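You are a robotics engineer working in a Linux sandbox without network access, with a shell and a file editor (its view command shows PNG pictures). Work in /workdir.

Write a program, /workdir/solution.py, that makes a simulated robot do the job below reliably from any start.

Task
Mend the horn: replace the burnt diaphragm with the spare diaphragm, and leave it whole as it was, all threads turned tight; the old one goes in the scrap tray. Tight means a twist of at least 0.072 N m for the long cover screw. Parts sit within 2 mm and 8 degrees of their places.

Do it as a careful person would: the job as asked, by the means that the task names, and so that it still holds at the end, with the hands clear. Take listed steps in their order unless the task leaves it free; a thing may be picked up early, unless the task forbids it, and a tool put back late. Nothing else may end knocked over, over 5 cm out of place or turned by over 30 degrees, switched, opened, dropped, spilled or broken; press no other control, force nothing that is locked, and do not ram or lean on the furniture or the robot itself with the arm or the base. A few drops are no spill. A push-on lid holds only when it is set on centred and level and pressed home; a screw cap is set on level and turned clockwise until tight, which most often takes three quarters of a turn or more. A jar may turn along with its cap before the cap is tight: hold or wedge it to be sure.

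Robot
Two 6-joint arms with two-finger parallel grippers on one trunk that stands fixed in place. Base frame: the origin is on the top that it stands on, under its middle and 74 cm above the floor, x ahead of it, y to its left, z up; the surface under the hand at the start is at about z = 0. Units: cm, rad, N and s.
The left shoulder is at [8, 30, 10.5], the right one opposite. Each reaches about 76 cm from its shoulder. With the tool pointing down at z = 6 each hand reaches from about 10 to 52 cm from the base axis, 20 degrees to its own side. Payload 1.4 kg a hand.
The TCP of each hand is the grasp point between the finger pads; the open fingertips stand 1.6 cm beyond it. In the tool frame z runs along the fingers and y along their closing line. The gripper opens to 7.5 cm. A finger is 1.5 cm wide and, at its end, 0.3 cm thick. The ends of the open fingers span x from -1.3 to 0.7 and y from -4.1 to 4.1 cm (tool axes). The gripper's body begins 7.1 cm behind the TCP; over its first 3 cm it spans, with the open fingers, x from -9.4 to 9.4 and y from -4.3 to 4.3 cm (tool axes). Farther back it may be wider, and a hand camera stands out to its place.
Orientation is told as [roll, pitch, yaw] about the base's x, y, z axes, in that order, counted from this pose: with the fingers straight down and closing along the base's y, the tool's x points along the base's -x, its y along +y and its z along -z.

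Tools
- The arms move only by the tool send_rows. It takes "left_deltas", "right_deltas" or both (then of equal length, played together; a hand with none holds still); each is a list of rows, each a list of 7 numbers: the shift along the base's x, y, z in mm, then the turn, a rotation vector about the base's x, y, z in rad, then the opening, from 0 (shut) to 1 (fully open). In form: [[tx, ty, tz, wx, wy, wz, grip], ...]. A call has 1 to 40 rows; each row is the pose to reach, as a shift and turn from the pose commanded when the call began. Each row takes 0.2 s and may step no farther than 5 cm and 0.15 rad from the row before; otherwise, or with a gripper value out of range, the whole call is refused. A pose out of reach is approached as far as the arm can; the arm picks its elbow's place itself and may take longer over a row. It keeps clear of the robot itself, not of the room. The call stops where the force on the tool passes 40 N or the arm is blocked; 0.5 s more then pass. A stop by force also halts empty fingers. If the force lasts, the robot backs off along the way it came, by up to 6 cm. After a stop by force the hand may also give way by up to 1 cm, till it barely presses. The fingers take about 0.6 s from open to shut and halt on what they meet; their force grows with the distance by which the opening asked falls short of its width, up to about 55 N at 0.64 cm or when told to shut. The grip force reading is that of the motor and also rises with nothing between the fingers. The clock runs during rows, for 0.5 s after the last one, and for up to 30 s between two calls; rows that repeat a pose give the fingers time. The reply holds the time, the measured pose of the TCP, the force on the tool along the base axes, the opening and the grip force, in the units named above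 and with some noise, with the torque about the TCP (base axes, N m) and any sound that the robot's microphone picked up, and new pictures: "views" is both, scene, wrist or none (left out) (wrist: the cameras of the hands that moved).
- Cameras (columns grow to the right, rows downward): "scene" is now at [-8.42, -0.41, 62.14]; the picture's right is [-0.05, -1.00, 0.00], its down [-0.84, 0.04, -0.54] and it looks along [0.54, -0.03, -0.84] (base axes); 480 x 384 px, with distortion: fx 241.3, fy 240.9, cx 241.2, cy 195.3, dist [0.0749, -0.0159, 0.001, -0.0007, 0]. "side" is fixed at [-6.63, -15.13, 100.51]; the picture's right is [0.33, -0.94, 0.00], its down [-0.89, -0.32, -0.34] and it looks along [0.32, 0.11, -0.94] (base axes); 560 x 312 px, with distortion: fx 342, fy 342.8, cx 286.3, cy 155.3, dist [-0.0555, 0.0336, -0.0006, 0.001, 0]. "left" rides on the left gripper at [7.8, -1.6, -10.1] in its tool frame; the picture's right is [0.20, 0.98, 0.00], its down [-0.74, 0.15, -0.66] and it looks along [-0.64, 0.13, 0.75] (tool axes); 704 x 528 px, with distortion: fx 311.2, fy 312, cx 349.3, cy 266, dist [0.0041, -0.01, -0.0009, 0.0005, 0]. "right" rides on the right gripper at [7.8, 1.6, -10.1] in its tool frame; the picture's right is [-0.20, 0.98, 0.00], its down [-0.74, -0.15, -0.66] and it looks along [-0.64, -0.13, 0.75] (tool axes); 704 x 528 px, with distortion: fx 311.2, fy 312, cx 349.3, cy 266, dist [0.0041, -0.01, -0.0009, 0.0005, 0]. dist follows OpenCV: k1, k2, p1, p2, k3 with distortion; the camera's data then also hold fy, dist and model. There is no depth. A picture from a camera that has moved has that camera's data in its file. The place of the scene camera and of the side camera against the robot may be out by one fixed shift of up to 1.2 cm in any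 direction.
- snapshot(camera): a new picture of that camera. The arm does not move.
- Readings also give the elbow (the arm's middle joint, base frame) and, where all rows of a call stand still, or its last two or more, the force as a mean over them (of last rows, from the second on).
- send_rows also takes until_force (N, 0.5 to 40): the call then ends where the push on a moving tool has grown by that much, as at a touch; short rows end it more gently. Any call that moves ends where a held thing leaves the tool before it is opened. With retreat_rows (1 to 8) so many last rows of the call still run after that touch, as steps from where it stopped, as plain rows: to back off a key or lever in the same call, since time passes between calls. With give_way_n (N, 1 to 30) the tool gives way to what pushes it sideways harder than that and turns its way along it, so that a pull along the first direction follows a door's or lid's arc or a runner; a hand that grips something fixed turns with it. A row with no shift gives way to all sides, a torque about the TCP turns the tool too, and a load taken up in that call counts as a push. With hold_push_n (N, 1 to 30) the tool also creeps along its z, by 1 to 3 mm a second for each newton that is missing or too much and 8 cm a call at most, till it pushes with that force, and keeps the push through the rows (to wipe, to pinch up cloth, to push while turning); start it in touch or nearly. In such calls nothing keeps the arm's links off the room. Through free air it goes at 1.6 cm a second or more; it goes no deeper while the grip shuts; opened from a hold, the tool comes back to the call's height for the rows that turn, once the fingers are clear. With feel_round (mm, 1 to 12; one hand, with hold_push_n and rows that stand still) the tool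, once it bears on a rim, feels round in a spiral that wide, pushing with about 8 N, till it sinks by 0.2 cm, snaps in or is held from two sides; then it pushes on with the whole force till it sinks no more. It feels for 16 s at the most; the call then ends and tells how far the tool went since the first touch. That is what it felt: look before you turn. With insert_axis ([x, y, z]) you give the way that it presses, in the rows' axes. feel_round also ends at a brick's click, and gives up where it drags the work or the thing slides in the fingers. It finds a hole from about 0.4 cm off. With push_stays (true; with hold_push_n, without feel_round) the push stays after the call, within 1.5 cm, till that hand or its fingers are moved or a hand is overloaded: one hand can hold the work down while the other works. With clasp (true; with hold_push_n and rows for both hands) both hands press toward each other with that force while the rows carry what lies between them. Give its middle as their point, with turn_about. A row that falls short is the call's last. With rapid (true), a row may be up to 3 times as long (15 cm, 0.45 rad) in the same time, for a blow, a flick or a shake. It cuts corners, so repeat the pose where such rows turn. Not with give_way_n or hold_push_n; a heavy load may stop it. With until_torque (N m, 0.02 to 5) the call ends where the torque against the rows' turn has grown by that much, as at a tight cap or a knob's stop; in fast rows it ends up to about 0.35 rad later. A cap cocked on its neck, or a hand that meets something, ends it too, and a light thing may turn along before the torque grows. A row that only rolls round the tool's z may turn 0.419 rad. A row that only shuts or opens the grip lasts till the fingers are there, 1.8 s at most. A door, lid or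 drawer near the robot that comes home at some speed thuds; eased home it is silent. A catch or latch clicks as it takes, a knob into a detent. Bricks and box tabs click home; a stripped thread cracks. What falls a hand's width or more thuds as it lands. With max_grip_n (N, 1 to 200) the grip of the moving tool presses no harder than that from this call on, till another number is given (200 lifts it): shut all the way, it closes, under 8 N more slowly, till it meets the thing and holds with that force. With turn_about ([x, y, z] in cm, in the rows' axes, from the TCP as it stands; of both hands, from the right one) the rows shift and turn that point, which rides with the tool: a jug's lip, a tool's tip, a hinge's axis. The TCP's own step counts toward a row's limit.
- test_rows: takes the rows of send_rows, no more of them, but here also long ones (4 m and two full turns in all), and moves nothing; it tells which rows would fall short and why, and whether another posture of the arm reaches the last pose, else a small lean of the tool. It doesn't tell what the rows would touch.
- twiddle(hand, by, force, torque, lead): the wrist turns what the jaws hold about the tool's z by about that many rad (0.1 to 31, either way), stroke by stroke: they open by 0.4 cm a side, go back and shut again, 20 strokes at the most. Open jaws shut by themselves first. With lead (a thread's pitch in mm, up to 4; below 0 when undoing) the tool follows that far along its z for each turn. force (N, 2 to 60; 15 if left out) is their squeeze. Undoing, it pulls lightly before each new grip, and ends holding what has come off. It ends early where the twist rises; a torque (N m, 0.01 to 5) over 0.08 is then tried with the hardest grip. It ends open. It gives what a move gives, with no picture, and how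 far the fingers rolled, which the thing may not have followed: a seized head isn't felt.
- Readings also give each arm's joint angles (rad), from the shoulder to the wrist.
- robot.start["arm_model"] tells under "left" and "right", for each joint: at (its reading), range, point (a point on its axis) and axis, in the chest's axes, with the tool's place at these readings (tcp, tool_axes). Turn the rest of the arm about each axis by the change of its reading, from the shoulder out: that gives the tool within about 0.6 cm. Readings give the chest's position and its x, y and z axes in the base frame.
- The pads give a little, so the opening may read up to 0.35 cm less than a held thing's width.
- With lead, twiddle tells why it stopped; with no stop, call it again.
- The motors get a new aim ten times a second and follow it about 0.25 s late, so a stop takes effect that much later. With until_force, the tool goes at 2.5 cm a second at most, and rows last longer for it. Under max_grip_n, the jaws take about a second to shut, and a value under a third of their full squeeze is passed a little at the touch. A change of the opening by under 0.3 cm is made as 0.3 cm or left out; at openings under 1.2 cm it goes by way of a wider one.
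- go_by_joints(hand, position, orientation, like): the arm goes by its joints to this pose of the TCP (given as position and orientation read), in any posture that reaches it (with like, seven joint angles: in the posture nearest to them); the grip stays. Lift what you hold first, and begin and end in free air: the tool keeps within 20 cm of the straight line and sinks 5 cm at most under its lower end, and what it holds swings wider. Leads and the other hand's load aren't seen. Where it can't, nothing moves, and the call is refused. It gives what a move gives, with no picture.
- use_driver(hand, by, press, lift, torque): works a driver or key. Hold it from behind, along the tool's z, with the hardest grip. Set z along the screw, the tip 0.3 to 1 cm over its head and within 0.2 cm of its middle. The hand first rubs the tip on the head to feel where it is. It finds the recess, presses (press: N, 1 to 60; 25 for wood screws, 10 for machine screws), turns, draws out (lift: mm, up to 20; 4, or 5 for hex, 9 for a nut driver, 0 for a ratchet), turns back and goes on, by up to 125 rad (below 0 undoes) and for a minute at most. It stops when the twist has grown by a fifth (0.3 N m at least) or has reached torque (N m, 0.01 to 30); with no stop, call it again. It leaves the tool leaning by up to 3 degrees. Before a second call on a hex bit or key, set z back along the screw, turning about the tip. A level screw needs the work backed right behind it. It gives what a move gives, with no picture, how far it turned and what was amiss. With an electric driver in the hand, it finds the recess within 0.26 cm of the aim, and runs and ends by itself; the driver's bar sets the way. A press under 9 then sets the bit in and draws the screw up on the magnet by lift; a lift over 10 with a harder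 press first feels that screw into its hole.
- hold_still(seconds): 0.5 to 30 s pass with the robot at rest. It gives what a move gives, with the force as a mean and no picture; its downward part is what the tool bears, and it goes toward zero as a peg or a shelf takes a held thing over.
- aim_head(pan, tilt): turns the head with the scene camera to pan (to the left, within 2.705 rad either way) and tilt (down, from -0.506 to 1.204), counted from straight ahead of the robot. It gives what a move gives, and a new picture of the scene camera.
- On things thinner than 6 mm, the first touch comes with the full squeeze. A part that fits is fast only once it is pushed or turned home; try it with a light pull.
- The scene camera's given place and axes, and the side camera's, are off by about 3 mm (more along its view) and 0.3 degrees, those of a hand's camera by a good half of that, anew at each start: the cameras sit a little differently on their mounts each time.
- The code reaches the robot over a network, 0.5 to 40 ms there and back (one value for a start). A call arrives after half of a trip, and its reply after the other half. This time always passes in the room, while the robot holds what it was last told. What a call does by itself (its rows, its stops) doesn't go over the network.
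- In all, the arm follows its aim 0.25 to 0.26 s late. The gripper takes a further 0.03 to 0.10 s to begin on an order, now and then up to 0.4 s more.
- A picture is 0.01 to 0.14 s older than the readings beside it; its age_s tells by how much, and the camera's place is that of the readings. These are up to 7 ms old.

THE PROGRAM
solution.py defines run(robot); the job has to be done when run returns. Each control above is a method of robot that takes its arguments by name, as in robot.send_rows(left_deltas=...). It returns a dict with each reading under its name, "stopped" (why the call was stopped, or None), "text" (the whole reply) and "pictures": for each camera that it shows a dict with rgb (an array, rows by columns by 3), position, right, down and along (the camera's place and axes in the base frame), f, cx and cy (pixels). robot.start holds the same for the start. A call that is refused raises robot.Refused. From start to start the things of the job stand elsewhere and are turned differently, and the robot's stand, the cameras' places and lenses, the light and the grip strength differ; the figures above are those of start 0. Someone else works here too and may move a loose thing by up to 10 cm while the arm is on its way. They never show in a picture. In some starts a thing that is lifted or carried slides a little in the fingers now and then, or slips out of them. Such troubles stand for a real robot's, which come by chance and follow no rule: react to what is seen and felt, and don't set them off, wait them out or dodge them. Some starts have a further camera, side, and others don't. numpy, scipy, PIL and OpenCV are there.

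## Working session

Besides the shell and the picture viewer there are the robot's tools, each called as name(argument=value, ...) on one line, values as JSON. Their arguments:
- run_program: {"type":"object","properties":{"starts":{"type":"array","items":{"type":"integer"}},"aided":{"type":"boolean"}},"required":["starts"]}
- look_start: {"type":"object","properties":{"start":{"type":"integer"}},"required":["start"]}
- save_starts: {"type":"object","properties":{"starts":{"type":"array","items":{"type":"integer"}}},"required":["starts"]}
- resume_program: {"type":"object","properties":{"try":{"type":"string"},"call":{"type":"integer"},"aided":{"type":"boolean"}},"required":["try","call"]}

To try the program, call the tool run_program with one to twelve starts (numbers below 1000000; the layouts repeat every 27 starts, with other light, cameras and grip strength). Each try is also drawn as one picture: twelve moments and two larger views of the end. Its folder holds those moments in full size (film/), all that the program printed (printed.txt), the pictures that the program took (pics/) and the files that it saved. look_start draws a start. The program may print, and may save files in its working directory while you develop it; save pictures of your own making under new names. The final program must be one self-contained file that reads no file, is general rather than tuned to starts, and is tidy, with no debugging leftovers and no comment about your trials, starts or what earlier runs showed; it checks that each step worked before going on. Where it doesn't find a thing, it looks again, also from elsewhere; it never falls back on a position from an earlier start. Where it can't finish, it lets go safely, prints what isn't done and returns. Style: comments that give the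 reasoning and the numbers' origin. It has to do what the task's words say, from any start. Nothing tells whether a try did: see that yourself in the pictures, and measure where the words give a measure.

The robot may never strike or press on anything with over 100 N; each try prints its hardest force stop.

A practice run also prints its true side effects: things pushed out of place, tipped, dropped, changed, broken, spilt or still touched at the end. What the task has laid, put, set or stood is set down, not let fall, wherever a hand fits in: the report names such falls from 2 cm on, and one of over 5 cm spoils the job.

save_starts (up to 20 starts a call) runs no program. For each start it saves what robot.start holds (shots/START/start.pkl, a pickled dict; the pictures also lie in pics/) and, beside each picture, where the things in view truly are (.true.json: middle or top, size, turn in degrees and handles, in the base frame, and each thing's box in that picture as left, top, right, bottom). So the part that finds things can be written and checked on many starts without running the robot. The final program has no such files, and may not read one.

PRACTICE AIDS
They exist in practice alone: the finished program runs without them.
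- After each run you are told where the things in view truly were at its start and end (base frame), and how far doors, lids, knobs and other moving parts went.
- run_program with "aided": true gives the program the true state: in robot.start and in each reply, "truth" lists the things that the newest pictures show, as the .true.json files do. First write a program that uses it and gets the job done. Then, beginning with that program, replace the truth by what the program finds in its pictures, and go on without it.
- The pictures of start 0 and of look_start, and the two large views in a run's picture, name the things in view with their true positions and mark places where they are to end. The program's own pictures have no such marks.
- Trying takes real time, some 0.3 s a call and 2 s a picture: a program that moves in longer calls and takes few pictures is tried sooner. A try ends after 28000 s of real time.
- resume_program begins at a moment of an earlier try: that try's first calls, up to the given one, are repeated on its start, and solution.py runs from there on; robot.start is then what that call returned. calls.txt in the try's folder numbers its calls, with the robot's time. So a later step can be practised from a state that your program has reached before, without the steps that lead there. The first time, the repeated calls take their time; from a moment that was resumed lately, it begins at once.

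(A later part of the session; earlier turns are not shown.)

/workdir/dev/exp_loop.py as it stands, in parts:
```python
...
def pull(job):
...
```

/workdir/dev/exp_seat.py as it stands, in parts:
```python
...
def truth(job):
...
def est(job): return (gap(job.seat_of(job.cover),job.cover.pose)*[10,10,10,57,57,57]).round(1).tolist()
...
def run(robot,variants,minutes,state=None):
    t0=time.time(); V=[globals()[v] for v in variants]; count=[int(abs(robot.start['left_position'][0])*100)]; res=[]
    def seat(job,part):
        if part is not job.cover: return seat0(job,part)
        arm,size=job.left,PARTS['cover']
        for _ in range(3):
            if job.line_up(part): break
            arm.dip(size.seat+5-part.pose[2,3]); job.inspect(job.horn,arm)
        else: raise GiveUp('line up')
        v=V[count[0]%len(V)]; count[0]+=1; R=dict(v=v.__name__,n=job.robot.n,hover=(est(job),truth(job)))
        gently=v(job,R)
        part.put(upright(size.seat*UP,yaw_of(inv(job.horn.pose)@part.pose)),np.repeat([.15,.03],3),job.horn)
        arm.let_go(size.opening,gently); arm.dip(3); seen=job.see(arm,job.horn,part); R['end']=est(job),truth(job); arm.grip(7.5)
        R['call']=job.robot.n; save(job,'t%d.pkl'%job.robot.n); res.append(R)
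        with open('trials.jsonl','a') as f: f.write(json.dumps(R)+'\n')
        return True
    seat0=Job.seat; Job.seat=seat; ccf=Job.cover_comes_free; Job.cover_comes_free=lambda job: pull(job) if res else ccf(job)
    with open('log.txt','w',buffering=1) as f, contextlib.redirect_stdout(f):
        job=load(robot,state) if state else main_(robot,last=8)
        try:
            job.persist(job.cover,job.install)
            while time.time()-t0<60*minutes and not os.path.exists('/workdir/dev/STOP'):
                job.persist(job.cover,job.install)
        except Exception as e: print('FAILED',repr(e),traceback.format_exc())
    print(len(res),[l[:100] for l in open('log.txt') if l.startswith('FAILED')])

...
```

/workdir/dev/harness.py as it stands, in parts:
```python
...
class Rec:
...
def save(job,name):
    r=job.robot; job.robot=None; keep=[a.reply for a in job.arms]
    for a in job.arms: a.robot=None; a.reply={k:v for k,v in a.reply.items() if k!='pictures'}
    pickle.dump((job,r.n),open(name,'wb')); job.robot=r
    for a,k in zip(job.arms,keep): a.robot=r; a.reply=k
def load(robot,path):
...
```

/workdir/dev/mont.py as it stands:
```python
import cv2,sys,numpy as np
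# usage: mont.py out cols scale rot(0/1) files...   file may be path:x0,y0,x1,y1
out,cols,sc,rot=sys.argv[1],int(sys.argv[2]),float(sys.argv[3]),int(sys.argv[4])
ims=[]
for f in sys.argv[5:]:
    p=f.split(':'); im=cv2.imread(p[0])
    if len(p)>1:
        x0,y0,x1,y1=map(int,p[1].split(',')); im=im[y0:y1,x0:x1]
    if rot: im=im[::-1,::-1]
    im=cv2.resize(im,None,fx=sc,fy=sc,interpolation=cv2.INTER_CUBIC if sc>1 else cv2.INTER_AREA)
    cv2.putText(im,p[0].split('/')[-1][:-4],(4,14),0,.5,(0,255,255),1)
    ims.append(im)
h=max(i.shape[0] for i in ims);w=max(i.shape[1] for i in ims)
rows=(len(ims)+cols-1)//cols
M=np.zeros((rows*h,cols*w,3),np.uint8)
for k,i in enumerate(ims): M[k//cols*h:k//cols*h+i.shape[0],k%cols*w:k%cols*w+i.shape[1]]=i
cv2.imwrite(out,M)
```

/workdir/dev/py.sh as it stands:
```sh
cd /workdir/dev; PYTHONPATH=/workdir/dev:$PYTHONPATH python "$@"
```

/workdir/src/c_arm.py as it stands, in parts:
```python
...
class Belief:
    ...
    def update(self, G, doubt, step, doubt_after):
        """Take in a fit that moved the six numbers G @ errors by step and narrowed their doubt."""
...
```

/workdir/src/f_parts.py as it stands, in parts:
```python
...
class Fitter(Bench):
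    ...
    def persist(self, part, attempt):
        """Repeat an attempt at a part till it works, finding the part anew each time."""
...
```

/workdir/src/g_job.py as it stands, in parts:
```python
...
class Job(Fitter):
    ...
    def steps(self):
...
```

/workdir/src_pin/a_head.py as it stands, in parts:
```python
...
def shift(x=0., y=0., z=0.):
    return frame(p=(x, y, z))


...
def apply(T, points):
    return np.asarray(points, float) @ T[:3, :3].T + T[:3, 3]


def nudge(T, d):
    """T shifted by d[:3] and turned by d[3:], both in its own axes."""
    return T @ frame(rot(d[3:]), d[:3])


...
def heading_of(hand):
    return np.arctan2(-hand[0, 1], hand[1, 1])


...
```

```bash
cd /workdir && cat src/d_*.py; ls runs/086_start302/pics | sort -n | tail -4; ls runs/086_start115/pics | sort -n | tail -3;  ls runs/086_start301/pics | sort -n | tail -3
```

```text
# ---------------------------------------------------------------- models
# Sizes were measured from pictures taken all round each thing.

# The horn: origin on the table under its axis, x toward the far screw, red dot toward -y.
PLATE = 7.8
BOLTS = [4.1 * np.array([np.cos(a), np.sin(a)]) for a in np.radians([0, 120, -120])]
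HORN = [Box('black', 6, 8, (0, .4), trim=1, step=.5),
        Drum('black', 4.8, (0, 1.6), edges=''), Drum('black', 3., (0, 4.8), edges=''),
        Drum('steel', 5., (4.8, 5.4)), Drum('black', 5.2, (5.4, 7)), Drum('steel', 5., (7, PLATE)),
        Drum('steel', 3.45, (PLATE, PLATE + .35), bore=2.94, edges=''),
        Drum('red', .36, (PLATE, PLATE + .01), (0, -4.46), edges='t', step=.15),
        Drum('black', 1.76, (PLATE, PLATE + .01), edges='t'),
        *[Drum('black', .23, (PLATE, PLATE + .01), at, edges='t') for at in BOLTS]]

# The horn's parts, each with its origin in the middle of its underside.
COVER = [Drum('blue', 3.955, (0, 2.41)), Drum('blue', 1.945, (2.2, 3.75), edges='s'),
         Drum('blue', 1.795, (3, 4), edges='t'), *[Drum('blue', .725, (0, 2.49), at) for at in BOLTS],
         *[Drum('chrome', .45, (2.5, 3.3), at, edges='') for at in BOLTS]]
RING = [Drum('bright', 2.8, (-.03, .87), bore=2.08, edges='tbsij', step=.2)]
FRAME = [Drum('black', 2.8, (.03, 1.17), bore=1.83, step=.2), Drum('black', 2., (1, 1.33), bore=1.83, edges='i'),
         Box('red', .43, (-3.5, -2.6), (.03, .84), step=.12), Box('bright', .43, (2.6, 3.5), (.03, .84), step=.12)]
SPARE = [*FRAME, Drum('gold', 1.63, (0, 1.04), edges='')]
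BURNT = [*FRAME, Drum('black', 1.83, (0, 1.04), edges='')]

# The driver: origin at its tip, z up the shaft, the way bar's green end toward +y.
BAR = 10.25
DRIVER = [Box('green', 2.09, 2.09, (11.22, 22), fillet=.6), Box('black', 2.11, 1.3, (12.66, 19.09), step=.2),
          Drum('black', 1.43, (9.6, 11.22), edges='s', step=.15), Drum('black', 1., (8.6, 9.6), edges=''),
          Box('green', .4, (0, 3), (BAR - .5, BAR + .5), step=0), Box('red', .4, (-3, 0), (BAR - .5, BAR + .5), step=0),
          Rod(.3, (2.3, 8.6)), Rod(.27, (.5, 2.3))]

# The other things, each with its origin on the table under its middle. The tool block lies along x
# and has the plain screwdriver in its far hole; STAND is the place of the driver's tip in it.
STAND = np.array([-4.15, 0, .6])
BLOCK = [Box('wood', 9.5, 3.5, (0, 7), step=.5), Drum('chrome', .3, (7, 10), (4.15, 0), edges=''),
         Drum('yellow', 1.5, (10, 19.6), (4.15, 0), edges='')]
TRAY = [Box('red', 6.2, 6.2, (0, .4), step=0),
        *[Box('red', x, y, (0, 3), trim=.5, step=.5) for wall in ((-6.5, -6.2), (6.2, 6.5))
          for x, y in ((wall, 6.5), (6.5, wall))]]
SCREW_BLOCK = [Box('wood', 2, 4.8, (0, 2.6))]
PAD = [Box('pink', 4, 4, (0, .8))]
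BOTTLE = [Drum('bright', 1.7, (0, 6), edges='s'), Drum('blue', .95, (6.4, 8.2))]

MODELS = {'horn': HORN, 'cover': COVER, 'ring': RING, 'burnt diaphragm': BURNT, 'spare diaphragm': SPARE,
          'driver': DRIVER, 'tool block': BLOCK, 'scrap tray': TRAY, 'pad': PAD,
          'screw block': SCREW_BLOCK, 'bottle': BOTTLE}

# How a thing is picked out where its place isn't known: the colour of a patch on it, the patch's
# middle in the thing's axes, its area in cm2, and the turns in degrees from which a fit is tried.
SIGNS = {
    'horn': ('blue', (0, 0, 10), (20, 110), (-30, 0, 30)),
    'tool block': ('wood', (0, 0, 5), (50, 400), (-60, -40, -20, 0, 20, 40, 60)),
    'scrap tray': ('red', (0, 0, 1.5), (50, 260), (-30, 0, 30)),
    'screw block': ('wood', (0, 0, 1.5), (20, 80), (-60, -30, 0, 30, 60, 90)),
    'pad': ('pink', (0, 0, .6), (20, 90), (-30, 0, 30)),
    'bottle': ('blue', (0, 0, 7.5), (1.5, 9), (0,)),
    'cover': ('blue', (0, 0, 2), (20, 110), (-40, 0, 40))}

# The robot's own fixed parts: the post of the head with its flange, and the foot of each arm with
# the space over its mounting plate that the robot keeps the hands out of (mapped with test_rows).
FIXTURES = [Drum('black', 3.5, (0, 70)), Drum('black', 6, (0, 2)),
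            *[Drum('black', 5.5, (0, 15), (6, y)) for y in (30, -30)],
            *[Box('black', (1, 9.5), (y - 9.7, y + 9.7), (0, 4.8)) for y in (30, -30)]]
458_left.json
458_left.png
465_left.json
465_left.png
938_left.png
944_left.json
944_left.png
548_left.png
554_left.json
554_left.png
```

```bash
cd /workdir && python dev/mont.py v/a.png 2 2.0 1 runs/086_start302/pics/458_left.png:180,60,520,400 runs/086_start302/pics/465_left.png:180,120,520,460 runs/086_start115/pics/938_left.png:180,60,520,400 runs/086_start115/pics/944_left.png:180,120,520,460
```

```text
(no output)
```

View /workdir/v/a.png

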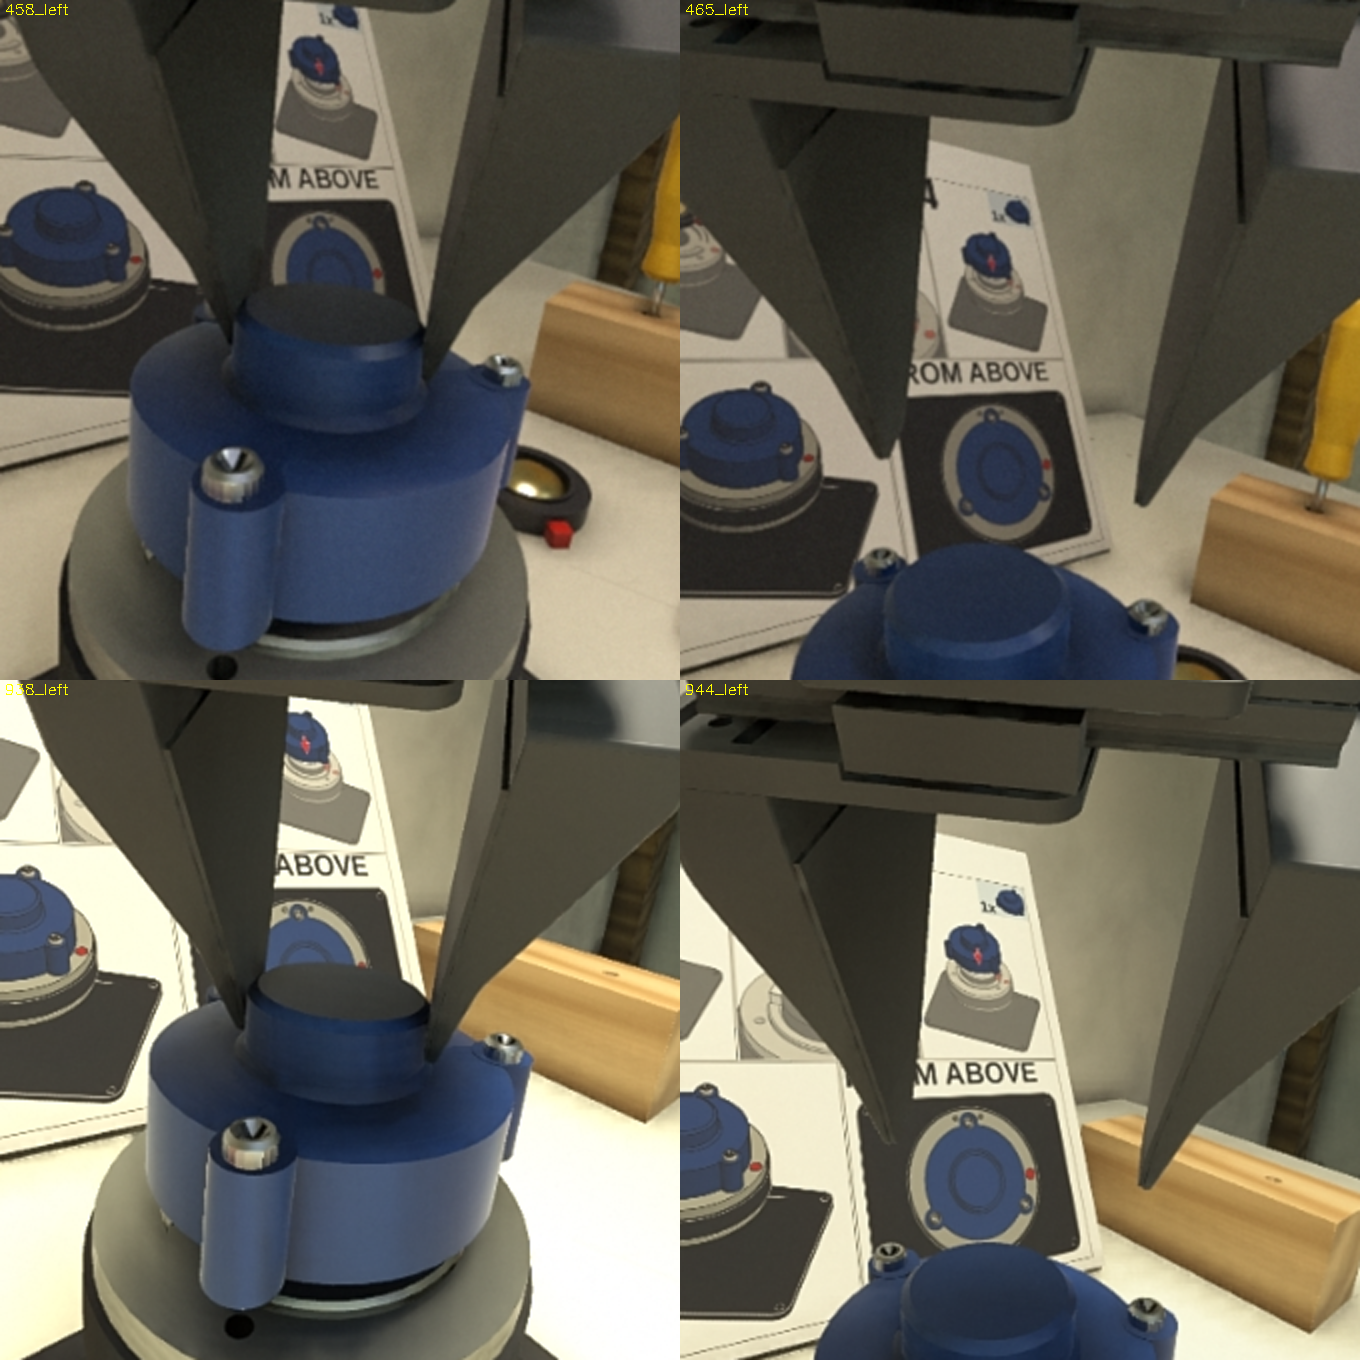

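```bash
cd /workdir && cat dev/relstat.py | head -40; cat > dev/drift.py <<'E'
from lib import *
def rel(run,n):
    fs=sorted((int(os.path.basename(f).split('_')[0]),f) for f in glob.glob(run+'/fits/*_cover.pkl'))
    m,f=[x for x in fs if x[0]<=n][-1]; c=pickle.load(open(f,'rb'))
    return gap(c['poses']['horn']@shift(z=PLATE),c['fit'])
def worst(g):
    T=nudge(np.eye(4),g); return max(np.linalg.norm(apply(T,[*b,z])[:2]-b) for b in BOLTS for z in (0,2.5))*10
if __name__=='__main__':
  D=[]
  for f in sorted(glob.glob('/workdir/runs/%s*/trials.jsonl'%sys.argv[1])):
    run=os.path.dirname(f)
    for i,R in enumerate(map(json.loads,open(f))):
        a,b=R['hover'][1],R['end'][1]
        sp=[int((b['screws'][k][3]-a['screws'][k][3]+180)%360-180) for k in a['screws'] if k in b['screws']]
        bad=any(v[1]!=9.4 or v[2] or v[0]>.15 for v in b['screws'].values()) or len(b['screws'])<3
        g=rel(run,R['n']); h=g*[10,10,10,57,57,57]; e=np.array(R['end'][0])
        D.append((max(map(abs,sp))+200*bad,run[-3:],i,h.round(1),round(worst(g),1),(e-h)[[0,1,5]].round(1),sp))
  for d in sorted(D,key=lambda d:d[0]): print(*d)
E
bash dev/py.sh dev/drift.py 086
```

```text
import pickle,glob,sys,re,numpy as np
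def T(run,n):
    f=glob.glob('%s/fits/%03d_*.pkl'%(run,n))
    return (pickle.load(open(f[0],'rb')).get('truth') or []) if f else []
def rel(run,n):
    try:
        c,h=[pickle.load(open('%s/fits/%03d_%s.pkl'%(run,n,k),'rb'))['fit'] for k in('cover','horn')]
    except Exception: return None
    R=np.linalg.inv(h)@c
    return np.r_[R[:2,3]*10,(R[2,3]-7.8)*10,R[:2,2]*57,np.degrees(np.arctan2(R[1,0],R[0,0]))]
for lg in sorted(glob.glob('/workdir/runs/%s*/log.txt'%(sys.argv[1] if len(sys.argv)>1 else ''))):
    run=lg[:-8]; L=open(lg).read().split('\n')
    for i,l in enumerate(L):
        if '= sits(cover' in l:
            ns=[]
            for m in L[i::-1]:
                x=re.match(r'\s*[.X][ wM]? (\d+) l',m)
                if x and int(x[1]) not in ns: ns.append(int(x[1]))
                if len(ns)==2: break
            A,B=T(run,ns[1]),T(run,ns[0])
            c=[t for t in A if 'driver cover' in t['name']]; h=[t for t in B if t['name']=='speaker horn']
            if not c or not h: continue
            S0=[t for t in A if t['name'].endswith('cover screw')]; S=[t for t in B if t['name'].endswith('cover screw')]
            if not S: continue
            spin=[]
            for s in S0:
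                t=min(S,key=lambda t:np.linalg.norm(np.subtract(t['centre'],s['centre']))); spin.append('%d%s'%((t['yaw']-s['yaw']+180)%360-180,'t%d'%s['tilt'] if s['tilt']>1 else ''))
            r=rel(run,ns[1])
            print(run.split('/')[-1].replace('_start','_'),r is not None and ' '.join('%.1f'%x for x in r),'|',*spin,'BAD'*any(s['centre'][2]!=9.4 or s['tilt'] for s in S))
python3.13: can't open file '/workdir/dev/dev/drift.py': [Errno 2] No such file or directory
```

```bash
cd /workdir && bash dev/py.sh /workdir/dev/drift.py 086
```

```text
0 113 0 [-0.  -0.1 10.  -0.2 -0.2 -0. ] 0.1 [-0.4  0.  -0.2] [0, 0]
0 115 2 [-0.8  0.3 11.6  0.3  0.1 -0.1] 0.9 [ 1.3 -0.4 -0.2] [0, 0]
0 300 1 [ 0.3 -0.6 10.2  0.2  0.1 -0. ] 0.7 [-0.8  0.3 -0.5] [0, 0, 0]
1 115 6 [ 0.2 -0.6 10.9 -0.  -0.1 -0. ] 0.6 [0.4 0.3 0.3] [0, 1]
1 115 12 [-0.4  0.1 11.1  0.3  0.1 -0.1] 0.4 [ 0.8 -0.3  1.4] [0, -1]
1 300 3 [ 0.2  0.3  8.8  0.3  0.3 -0. ] 0.4 [-0.2 -0.3  0.1] [0, -1, 0]
2 115 0 [ 0.4 -0.5 10.2  0.1  0.1 -0.1] 0.7 [-0.1  0.8 -0.3] [2, 0]
2 115 8 [ 0.4 -0.5 10.2  0.2  0.1 -0.1] 0.8 [-0.5 -0.2  0.3] [-1, -2]
2 115 10 [ 0.5 -0.7 10.3 -0.1  0.   0. ] 0.9 [-0.8  0.  -0.3] [2, 0]
2 302 1 [ 0.   0.4  9.9  0.4  0.3 -0. ] 0.4 [-1.1 -0.7 -0.3] [0, -2]
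2 303 0 [ 0.6 -0.3 10.2  0.1  0.2 -0.4] 0.9 [-0.8  0.6  0.8] [-2, 1]
3 115 5 [-0.  -0.2  9.7  0.3  0.3 -0.2] 0.5 [-0.3  0.1  1.5] [3, 0]
4 308 0 [ 0.5 -0.7 10.4 -0.  -0.1 -0.1] 0.9 [-0.2  0.8 -0.5] [-4, 0]
8 115 13 [ 0.6 -0.3  9.8  0.3  0.3  0.1] 0.9 [-0.  -0.6  0.1] [8, 6]
9 115 1 [ 0.2 -0.2 11.3  0.2  0.1  0. ] 0.5 [ 0.2 -0.1 -0.1] [9, 1]
10 302 3 [-0.1 -0.2 10.1  0.1 -0.   0. ] 0.3 [-0.3  0.3 -0.6] [1, 10]
12 309 1 [-0.3  0.3  9.8  0.6 -0.   0.2] 0.6 [ 0.5 -0.3  0.5] [-12, -1]
13 304 0 [-0.5 -0.2 10.6 -0.2  0.1 -0.1] 0.6 [1.4 0.  0.2] [-1, -13]
15 115 3 [ 0.1  0.4  9.7  0.3  0.2 -0.3] 0.6 [-0.6 -0.4 -0.4] [15, 7]
17 115 11 [ 0.1  0.  10.4  0.2  0.2  0.1] 0.2 [-0.5  0.1  0.8] [-17, 2]
18 300 0 [ 0.1  0.6  8.3  0.6  0.1 -0. ] 0.7 [-0.7 -0.  -0.1] [0, -18, 1]
23 300 2 [ 0.2 -0.1 11.1  0.4  0.3 -0. ] 0.5 [-1.4  0.   0.2] [-12, -23, -13]
24 307 0 [ 0.2  0.5  9.7  0.1 -0.  -0.3] 0.7 [-0.2 -0.5  1.6] [1, 3, 24]
25 115 9 [ 0.  -0.1  9.5  0.2  0.2  0.2] 0.4 [-0.2 -0.1 -1.2] [8, 25]
31 301 0 [ 0.1  0.   9.6  0.2  0.  -0.2] 0.2 [-0.6  0.3  1.7] [2, 31, 15]
32 307 1 [ 0.1  0.   8.8  0.3  0.2 -0.1] 0.2 [ 0.  -0.1  1.4] [1, -8, 32]
36 115 4 [-0.3  0.1 11.1  0.5  0.1  0. ] 0.3 [-0.2 -0.4 -0.2] [36, 1]
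38 309 0 [-0.5 -0.3 12.6  0.3  0.1  0. ] 0.6 [ 0.   0.4 -0.2] [-4, 38]
42 115 7 [ 0.1 -0.1 10.7  0.4  0.2 -0.3] 0.5 [-1.   0.1 -0.1] [0, -42]
48 301 1 [ 0.3 -0.  10.4  0.4  0.2 -0.1] 0.5 [-0.6 -0.1  1. ] [48, -35, -2]
49 306 0 [-0.4  0.   9.8 -0.1  0.2 -0.2] 0.5 [-0.6  0.1  0.5] [-19, 49, 20]
60 301 2 [-0.1  0.1  8.7  0.1  0.3 -0.1] 0.2 [ 0.6 -0.4  0.1] [60, -8, -30]
80 302 0 [ 0.4 -0.5  9.6  0.2  0.3 -0. ] 0.8 [-0.6  1.  -0.3] [9, -80]
92 302 2 [-0.1  0.6  9.8 -0.1  0.3 -0.1] 0.6 [ 0.2 -0.9  0.4] [-92, 15]
202 303 1 [ 0.2  0.2 10.2 -0.2  0.2 -0.1] 0.5 [-0.3 -0.6 -0.4] [-2, -2]
202 307 2 [-0.2  0.3  8.7  0.1  0.4  0.2] 0.5 [ 0.  -0.5  1.3] [1, -2]
203 302 4 [-0.1 -0.1 11.6  0.1 -0.1  0.1] 0.3 [-0.2 -1.5  0.4] [-3, -2, 1]
215 115 14 [-0.1  0.2 11.6  0.2  0.3 -0.1] 0.3 [ 0.3 -1.8  0.9] [-4, 15]
223 300 5 [-0.2 -0.   8.8 -0.   0.3  0.2] 0.4 [ 0.5 -0.1 -1.4] [-22, 23]
246 304 1 [-0.3  0.1  9.7  0.2  0.2 -0.1] 0.4 [ 2.2 -1.2  0.9] [-46, -26]
248 113 1 [-0.4 -0.1 10.9 -0.1 -0.1 -0.1] 0.5 [ 0.3 -1.6  5.6] [-48, 46]
266 300 4 [-0.4  0.4 11.8  0.3  0.2  0.2] 0.6 [-0.2 -0.6 -1.6] [-11, 66, 14]
268 308 1 [-0.2  0.5 10.6  0.1 -0.1 -0. ] 0.5 [ 3.2 -1.3  1. ] [-12, 68]
326 301 3 [-0.1  0.4 11.2 -0.1 -0.4  0.1] 0.6 [-0.7 -2.  -0.4] [126, -8, 1]
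```

```bash
cd /workdir && grep -h "PULL" runs/086*/log.txt | awk '{print $2}' | sort -n | uniq -c | tr '\n' ';'; echo; for s in 306 309; do grep -B8 -A1 "PULL" runs/086_start$s/log.txt | tail -10 | cut -c1-210; done; grep -h "PULL" runs/086*/log.txt | sed "s/'//g; s/, / /g" | cut -c1-150
```

```text
      2 3.0;      5 4.5;     14 6.0;     16 7.5;      2 9.0;      2 13.5;
  .  214 l horn 0.97/107 step [ 0.1 -0.   0.3 -0.  -0.1  0. ] sd [0.3 0.3 0.5 0.1 0.1 0.1] ERR [-0.8  6.  -0.5] mm yaw 1 tilt 0
  .  214 l cover 0.90/137 step [-0.  -0.1 -0.  -0.  -0.1 -0. ] sd [0.3 0.3 0.3 0.2 0.2 0.1] ERR [ 0.1  6.2 -0.3] mm yaw 1 tilt 0
  = left.settle([27.37 -8.81 12.22], (0.15,0.15,0.10), 0.03) True at [27.35 -8.81 12.31] w 5.41 F [-0.9, 1.9, -0.6] calls 1
  = left.grip(0) None at [27.41 -8.94 12.3 ] w 3.89 F [-2.0, 3.6, -0.2] calls 2
  = left.grip(0) None at [27.41 -8.97 12.3 ] w 3.86 F [-1.1, 2.9, -0.4] calls 1
  = left.grip(0) None at [27.24 -9.04 12.77] w 3.88 F [-1.0, 2.4, -2.1] calls 1
  .  231 l cover 0.84/112 step [-0.2  0.4  0.2  0.6  0.3  0. ] sd [1.3 1.8 1.3 1.9 1.5 1.8] ERR [-1.2  5.4 -0.5] mm yaw 1 tilt 2
  .  231 l horn 0.99/99 step [-3.2 -0.4  0.   0.  -0.   0.2] sd [5.  5.  0.6 0.2 0.1 2.9] ERR [-2.   5.6 -0.5] mm yaw 1 tilt 0
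PULL 13.5 {'cover': [-0.04, 0.0, 0.5, 2, 1.0], 'screws': {0: [0.0, np.float64(9.4), 0, -42.0], 1: [0.57, np.float64(9.6), 2, -7.0], 2: [0.07, np.float64(9.5), 2, -22.0]}, 'lost': 0}
FAILED Stuck() Traceback (most recent call last):
  .  300 l horn 0.98/133 step [-0.5 -0.  -0.2  0.1  0.   0. ] sd [0.4 0.4 0.4 0.1 0.1 0.2] ERR [-6.7 -8.1 -0.5] mm yaw -2 tilt 0
  .  300 l cover 0.84/129 step [-0.2 -0.1 -0.1 -0.  -0.  -0.1] sd [0.3 0.3 0.3 0.2 0.2 0.2] ERR [-6.5 -8.2 -0.3] mm yaw -2 tilt 0
  = left.settle([31.83  4.73 12.22], (0.15,0.15,0.10), 0.03) True at [31.79  4.75 12.26] w 5.40 F [0.1, -0.2, 1.1] calls 0
  = left.grip(0) None at [31.83  4.71 12.3 ] w 3.91 F [0.0, 0.1, -0.2] calls 2
  = left.grip(0) None at [31.8   4.68 12.28] w 3.88 F [-1.0, 0.9, -0.9] calls 1
  = left.grip(0) None at [31.8   4.72 12.74] w 3.88 F [-0.1, -0.2, -1.3] calls 1
  .  316 l cover 0.85/121 step [-0.1  0.3  0.1  0.7  0.6  0.2] sd [1.5 1.6 1.3 1.8 1.6 1.8] ERR [-5.7 -8.8 -0.8] mm yaw -2 tilt 2
  .  316 l horn 1.00/118 step [ 0.2  1.1  0.1 -0.   0.   0.2] sd [5.  5.  0.4 0.1 0.1 2.9] ERR [-6.5 -8.  -0.5] mm yaw -2 tilt 0
PULL 13.5 {'cover': [-0.04, 0.0, 0.5, 2, 1.0], 'screws': {1: [0.07, np.float64(9.6), 2, 58.0], 2: [0.07, np.float64(9.4), 0, 130.0]}, 'lost': 0}
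FAILED Stuck() Traceback (most recent call last):
PULL 7.5 {cover: [0.46 -0.5 3.0 4 0.0] screws: {1: [0.64 np.float64(11.7) 4 45.0] 2: [0.64 np.float64(12.1) 4 -91.0]} lost: 0}
PULL 6.0 {cover: [0.46 -0.4 2.5 3 0.0] screws: {1: [0.5 np.float64(11.2) 3 -70.0] 2: [0.49 np.float64(11.5) 3 139.0]} lost: 0}
PULL 7.5 {cover: [1.46 -1.5 4.2 8 0.0] screws: {1: [2.12 np.float64(12.6) 8 -62.0] 2: [2.12 np.float64(13.3) 8 143.0]} lost: 0}
PULL 6.0 {cover: [0.56 -0.4 2.3 3 0.0] screws: {1: [0.57 np.float64(11.1) 3 -61.0] 2: [0.65 np.float64(11.3) 3 142.0]} lost: 0}
PULL 9.0 {cover: [1.76 -1.9 5.3 10 -1.0] screws: {1: [2.76 np.float64(13.6) 10 -32.0] 2: [2.62 np.float64(14.5) 10 151.0]} lost: 0}
PULL 7.5 {cover: [1.66 -1.8 4.5 8 0.0] screws: {1: [2.48 np.float64(12.9) 8 9.0] 2: [2.48 np.float64(13.6) 8 152.0]} lost: 0}
PULL 6.0 {cover: [0.56 -0.4 2.6 3 1.0] screws: {1: [0.79 np.float64(11.4) 3 13.0] 2: [0.79 np.float64(11.7) 3 154.0]} lost: 0}
PULL 7.5 {cover: [1.76 -1.6 4.2 8 0.0] screws: {1: [2.33 np.float64(12.6) 8 16.0] 2: [2.4 np.float64(13.3) 8 160.0]} lost: 0}
PULL 9.0 {cover: [1.66 -1.7 5.3 9 -1.0] screws: {1: [2.55 np.float64(13.6) 9 -1.0] 2: [2.4 np.float64(14.4) 9 116.0]} lost: 0}
PULL 6.0 {cover: [0.46 -0.3 2.3 3 0.0] screws: {0: [0.54 np.float64(11.4) 3 89.0] 1: [0.52 np.float64(11.1) 3 -1.0] 2: [0.51 np.float64(11.3) 3 114.0]
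PULL 7.5 {cover: [1.36 -1.4 4.3 7 -1.0] screws: {1: [1.98 np.float64(12.8) 7 10.0] 2: [1.98 np.float64(13.4) 7 140.0]} lost: 0}
PULL 6.0 {cover: [0.66 -0.3 2.3 3 0.0] screws: {1: [0.6 np.float64(11.1) 3 10.0] 2: [0.7 np.float64(11.3) 3 141.0]} lost: 0}
PULL 6.0 {cover: [0.76 -0.4 2.4 3 0.0] screws: {1: [0.74 np.float64(11.2) 3 -3.0] 2: [0.74 np.float64(11.4) 3 143.0]} lost: 0}
PULL 7.5 {cover: [1.36 -1.4 3.9 7 1.0] screws: {1: [1.98 np.float64(12.4) 7 -2.0] 2: [2.05 np.float64(13.0) 7 145.0]} lost: 0}
PULL 7.5 {cover: [1.26 -1.7 4.3 7 -1.0] screws: {1: [2.13 np.float64(12.8) 8 5.0] 2: [2.07 np.float64(13.5) 7 149.0]} lost: 0}
PULL 4.5 {cover: [0.26 -0.3 2.0 2 0.0] screws: {0: [0.36 np.float64(11.1) 2 -3.0] 1: [0.43 np.float64(10.9) 2 165.0] 2: [0.43 np.float64(11.1) 2 82.0]
PULL 7.5 {cover: [0.86 -1.4 4.4 6 -1.0] screws: {0: [1.66 np.float64(13.6) 6 2.0] 1: [1.6 np.float64(12.9) 6 164.0] 2: [1.59 np.float64(13.5) 6 80.0]}
PULL 4.5 {cover: [0.36 -0.7 2.2 4 0.0] screws: {0: [0.89 np.float64(11.3) 4 -10.0] 1: [0.74 np.float64(10.8) 4 141.0] 2: [0.87 np.float64(11.3) 4 68.0
PULL 4.5 {cover: [0.26 0.0 2.1 8 0.0] screws: {0: [0.32 np.float64(11.1) 8 5.0] 1: [0.26 np.float64(10.6) 8 143.0] 2: [0.25 np.float64(11.6) 8 68.0]} 
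PULL 6.0 {cover: [0.46 -0.7 3.2 4 0.0] screws: {0: [0.86 np.float64(12.3) 4 7.0] 1: [0.85 np.float64(11.9) 4 142.0] 2: [0.79 np.float64(12.3) 4 72.0]}
PULL 6.0 {cover: [0.36 -0.4 2.7 4 -1.0] screws: {0: [0.64 np.float64(11.9) 4 -4.0] 1: [0.57 np.float64(11.4) 4 -152.0] 2: [1.01 np.float64(11.9) 4 116
PULL 6.0 {cover: [0.56 -0.5 2.3 3 0.0] screws: {0: [0.71 np.float64(11.4) 3 25.0] 1: [0.64 np.float64(11.1) 3 -98.0]} lost: 1}
PULL 7.5 {cover: [0.66 -1.3 4.3 7 1.0] screws: {0: [1.57 np.float64(13.5) 7 102.0] 1: [1.59 np.float64(12.8) 7 -15.0] 2: [1.54 np.float64(13.5) 7 114.
PULL 4.5 {cover: [0.16 -0.6 1.9 2 1.0] screws: {0: [0.51 np.float64(10.8) 2 150.0] 1: [0.57 np.float64(10.8) 2 -50.0] 2: [0.57 np.float64(11.0) 2 119.
PULL 6.0 {cover: [0.76 -1.5 3.3 6 0.0] screws: {0: [1.57 np.float64(12.4) 6 -144.0] 1: [1.63 np.float64(11.8) 6 -58.0] 2: [1.59 np.float64(12.5) 6 88.
PULL 3.0 {cover: [0.56 -0.8 2.0 10 1.0] screws: {0: [0.92 np.float64(11.0) 10 -137.0] 1: [1.24 np.float64(10.5) 10 -70.0] 2: [1.07 np.float64(11.7) 10
PULL 3.0 {cover: [-0.34 -1.2 2.3 8 -11.0] screws: {0: [1.92 np.float64(11.4) 8 177.0] 1: [1.14 np.float64(10.7) 8 -89.0] 2: [1.21 np.float64(11.7) 8 1
PULL 4.5 {cover: [0.06 -1.9 3.5 11 -11.0] screws: {0: [2.7 np.float64(12.7) 11 172.0] 1: [1.81 np.float64(11.7) 11 -91.0] 2: [1.59 np.float64(13.0) 11
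PULL 6.0 {cover: [0.46 -0.5 2.4 3 0.0] screws: {1: [0.64 np.float64(11.2) 3 20.0] 2: [0.64 np.float64(11.5) 3 105.0]} lost: 0}
PULL 6.0 {cover: [0.66 -0.5 2.7 3 0.0] screws: {1: [0.71 np.float64(11.4) 3 17.0] 2: [0.71 np.float64(11.7) 3 105.0]} lost: 0}
PULL 7.5 {cover: [0.76 -0.6 2.9 5 1.0] screws: {1: [0.92 np.float64(11.5) 5 -75.0] 2: [0.99 np.float64(12.0) 5 120.0]} lost: 0}
PULL 6.0 {cover: [1.16 -1.5 3.0 7 -1.0] screws: {0: [1.86 np.float64(12.3) 7 -81.0] 1: [1.85 np.float64(11.6) 8 -70.0] 2: [1.93 np.float64(12.3) 7 129
PULL 7.5 {cover: [0.76 -1.1 3.5 3 1.0] screws: {0: [1.22 np.float64(12.6) 3 -131.0] 1: [1.37 np.float64(12.3) 3 173.0] 2: [1.35 np.float64(12.6) 3 -97
PULL 7.5 {cover: [1.26 -1.3 4.5 7 0.0] screws: {1: [1.77 np.float64(13.0) 7 -94.0] 2: [1.84 np.float64(13.7) 7 -127.0]} lost: 0}
PULL 13.5 {cover: [-0.04 0.0 0.5 2 1.0] screws: {0: [0.0 np.float64(9.4) 0 -42.0] 1: [0.57 np.float64(9.6) 2 -7.0] 2: [0.07 np.float64(9.5) 2 -22.0]} 
PULL 7.5 {cover: [1.26 -2.0 5.3 9 1.0] screws: {0: [2.39 np.float64(14.6) 9 -2.0] 1: [2.49 np.float64(13.6) 9 -176.0] 2: [2.4 np.float64(14.6) 9 -17.0
PULL 6.0 {cover: [0.26 -0.4 2.0 3 1.0] screws: {0: [0.5 np.float64(11.1) 3 -4.0] 1: [0.52 np.float64(10.7) 3 179.0] 2: [0.51 np.float64(11.1) 3 13.0]}
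PULL 7.5 {cover: [0.86 -0.4 2.8 4 0.0] screws: {1: [0.92 np.float64(11.5) 4 133.0] 2: [0.92 np.float64(11.8) 4 -38.0]} lost: 0}
PULL 7.5 {cover: [0.76 -0.4 2.7 4 0.0] screws: {1: [0.83 np.float64(11.4) 4 94.0] 2: [0.92 np.float64(11.7) 4 43.0]} lost: 0}
PULL 7.5 {cover: [0.76 -0.4 2.7 4 -1.0] screws: {1: [0.88 np.float64(11.4) 4 72.0] 2: [0.96 np.float64(11.7) 4 136.0]} lost: 0}
PULL 13.5 {cover: [-0.04 0.0 0.5 2 1.0] screws: {1: [0.07 np.float64(9.6) 2 58.0] 2: [0.07 np.float64(9.4) 0 130.0]} lost: 0}
```

```bash
cd /workdir && cat > dev/exp_loop2.py <<'E'
import harness
from harness import *
from exp_seat import truth,est
from exp_loop import pull,Stuck
def run(robot,minutes,U=(.03,.15),V=(-.05,.05),H=.95):
    t0=time.time(); res=[]; R={}; rng=np.random.default_rng(int(abs(robot.start['left_position'][0])*1000)+int(t0)%1000); uv=[0,0]
    PARTS['cover']=PARTS['cover']._replace(hover=H)
    rel0=Arm.release; hov0=Job.hover
    def hover(job,part,rise):
        P=hov0(job,part,rise)
        return shift(*rot(heading_of(P)*UP)@[*uv,0])@P if part is job.cover else P
    Job.hover=hover
    def release(a,w):
        R.clear(); R.update(n=job.robot.n,uv=list(uv),heading=heading_of(inv(job.horn.pose)@a.pose),hover=(est(job),truth(job))); save(job,'h%d.pkl'%job.robot.n); rel0(a,w)
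    Arm.release=release
    sits0=Job.sits
    def sits(job,part):
        if part is job.cover and 'n' in R:
            R['end']=est(job),truth(job); R['call']=job.robot.n; save(job,'t%d.pkl'%job.robot.n); res.append(dict(R))
            with open('trials.jsonl','a') as f: f.write(json.dumps(R)+'\n')
            R.clear(); return True
        return sits0(job,part)
    Job.sits=sits; ccf=Job.cover_comes_free; Job.cover_comes_free=lambda job: pull(job) if res or job.knocked else ccf(job)
    with open('log.txt','w',buffering=1) as f, contextlib.redirect_stdout(f):
        job=Job(Rec(robot))
        try:
            for k in (0,2,3,4): job.steps()[k][1]()
            while time.time()-t0<60*minutes:
                uv[:]=rng.uniform(*U),rng.uniform(*V); job.knocked=False
                job.persist(job.cover,job.install); e=res[-1]['end'][1]
                if len(e['screws'])<3: print('FAILED lost'); break
                job.persist(job.cover,job.park_part)
        except Exception as e: print('FAILED',repr(e),traceback.format_exc())
    print(len(res),[l[:40] for l in open('log.txt') if l.startswith('FAILED')])
E
cat > solution.py <<'E'
import sys; sys.path.insert(0,'/workdir/dev')
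import exp_loop2
def run(robot):
    exp_loop2.run(robot,70)
E
df -h /workdir | tail -1
```

```text
/dev/vda        252G  7.5G   74G  10% /
```

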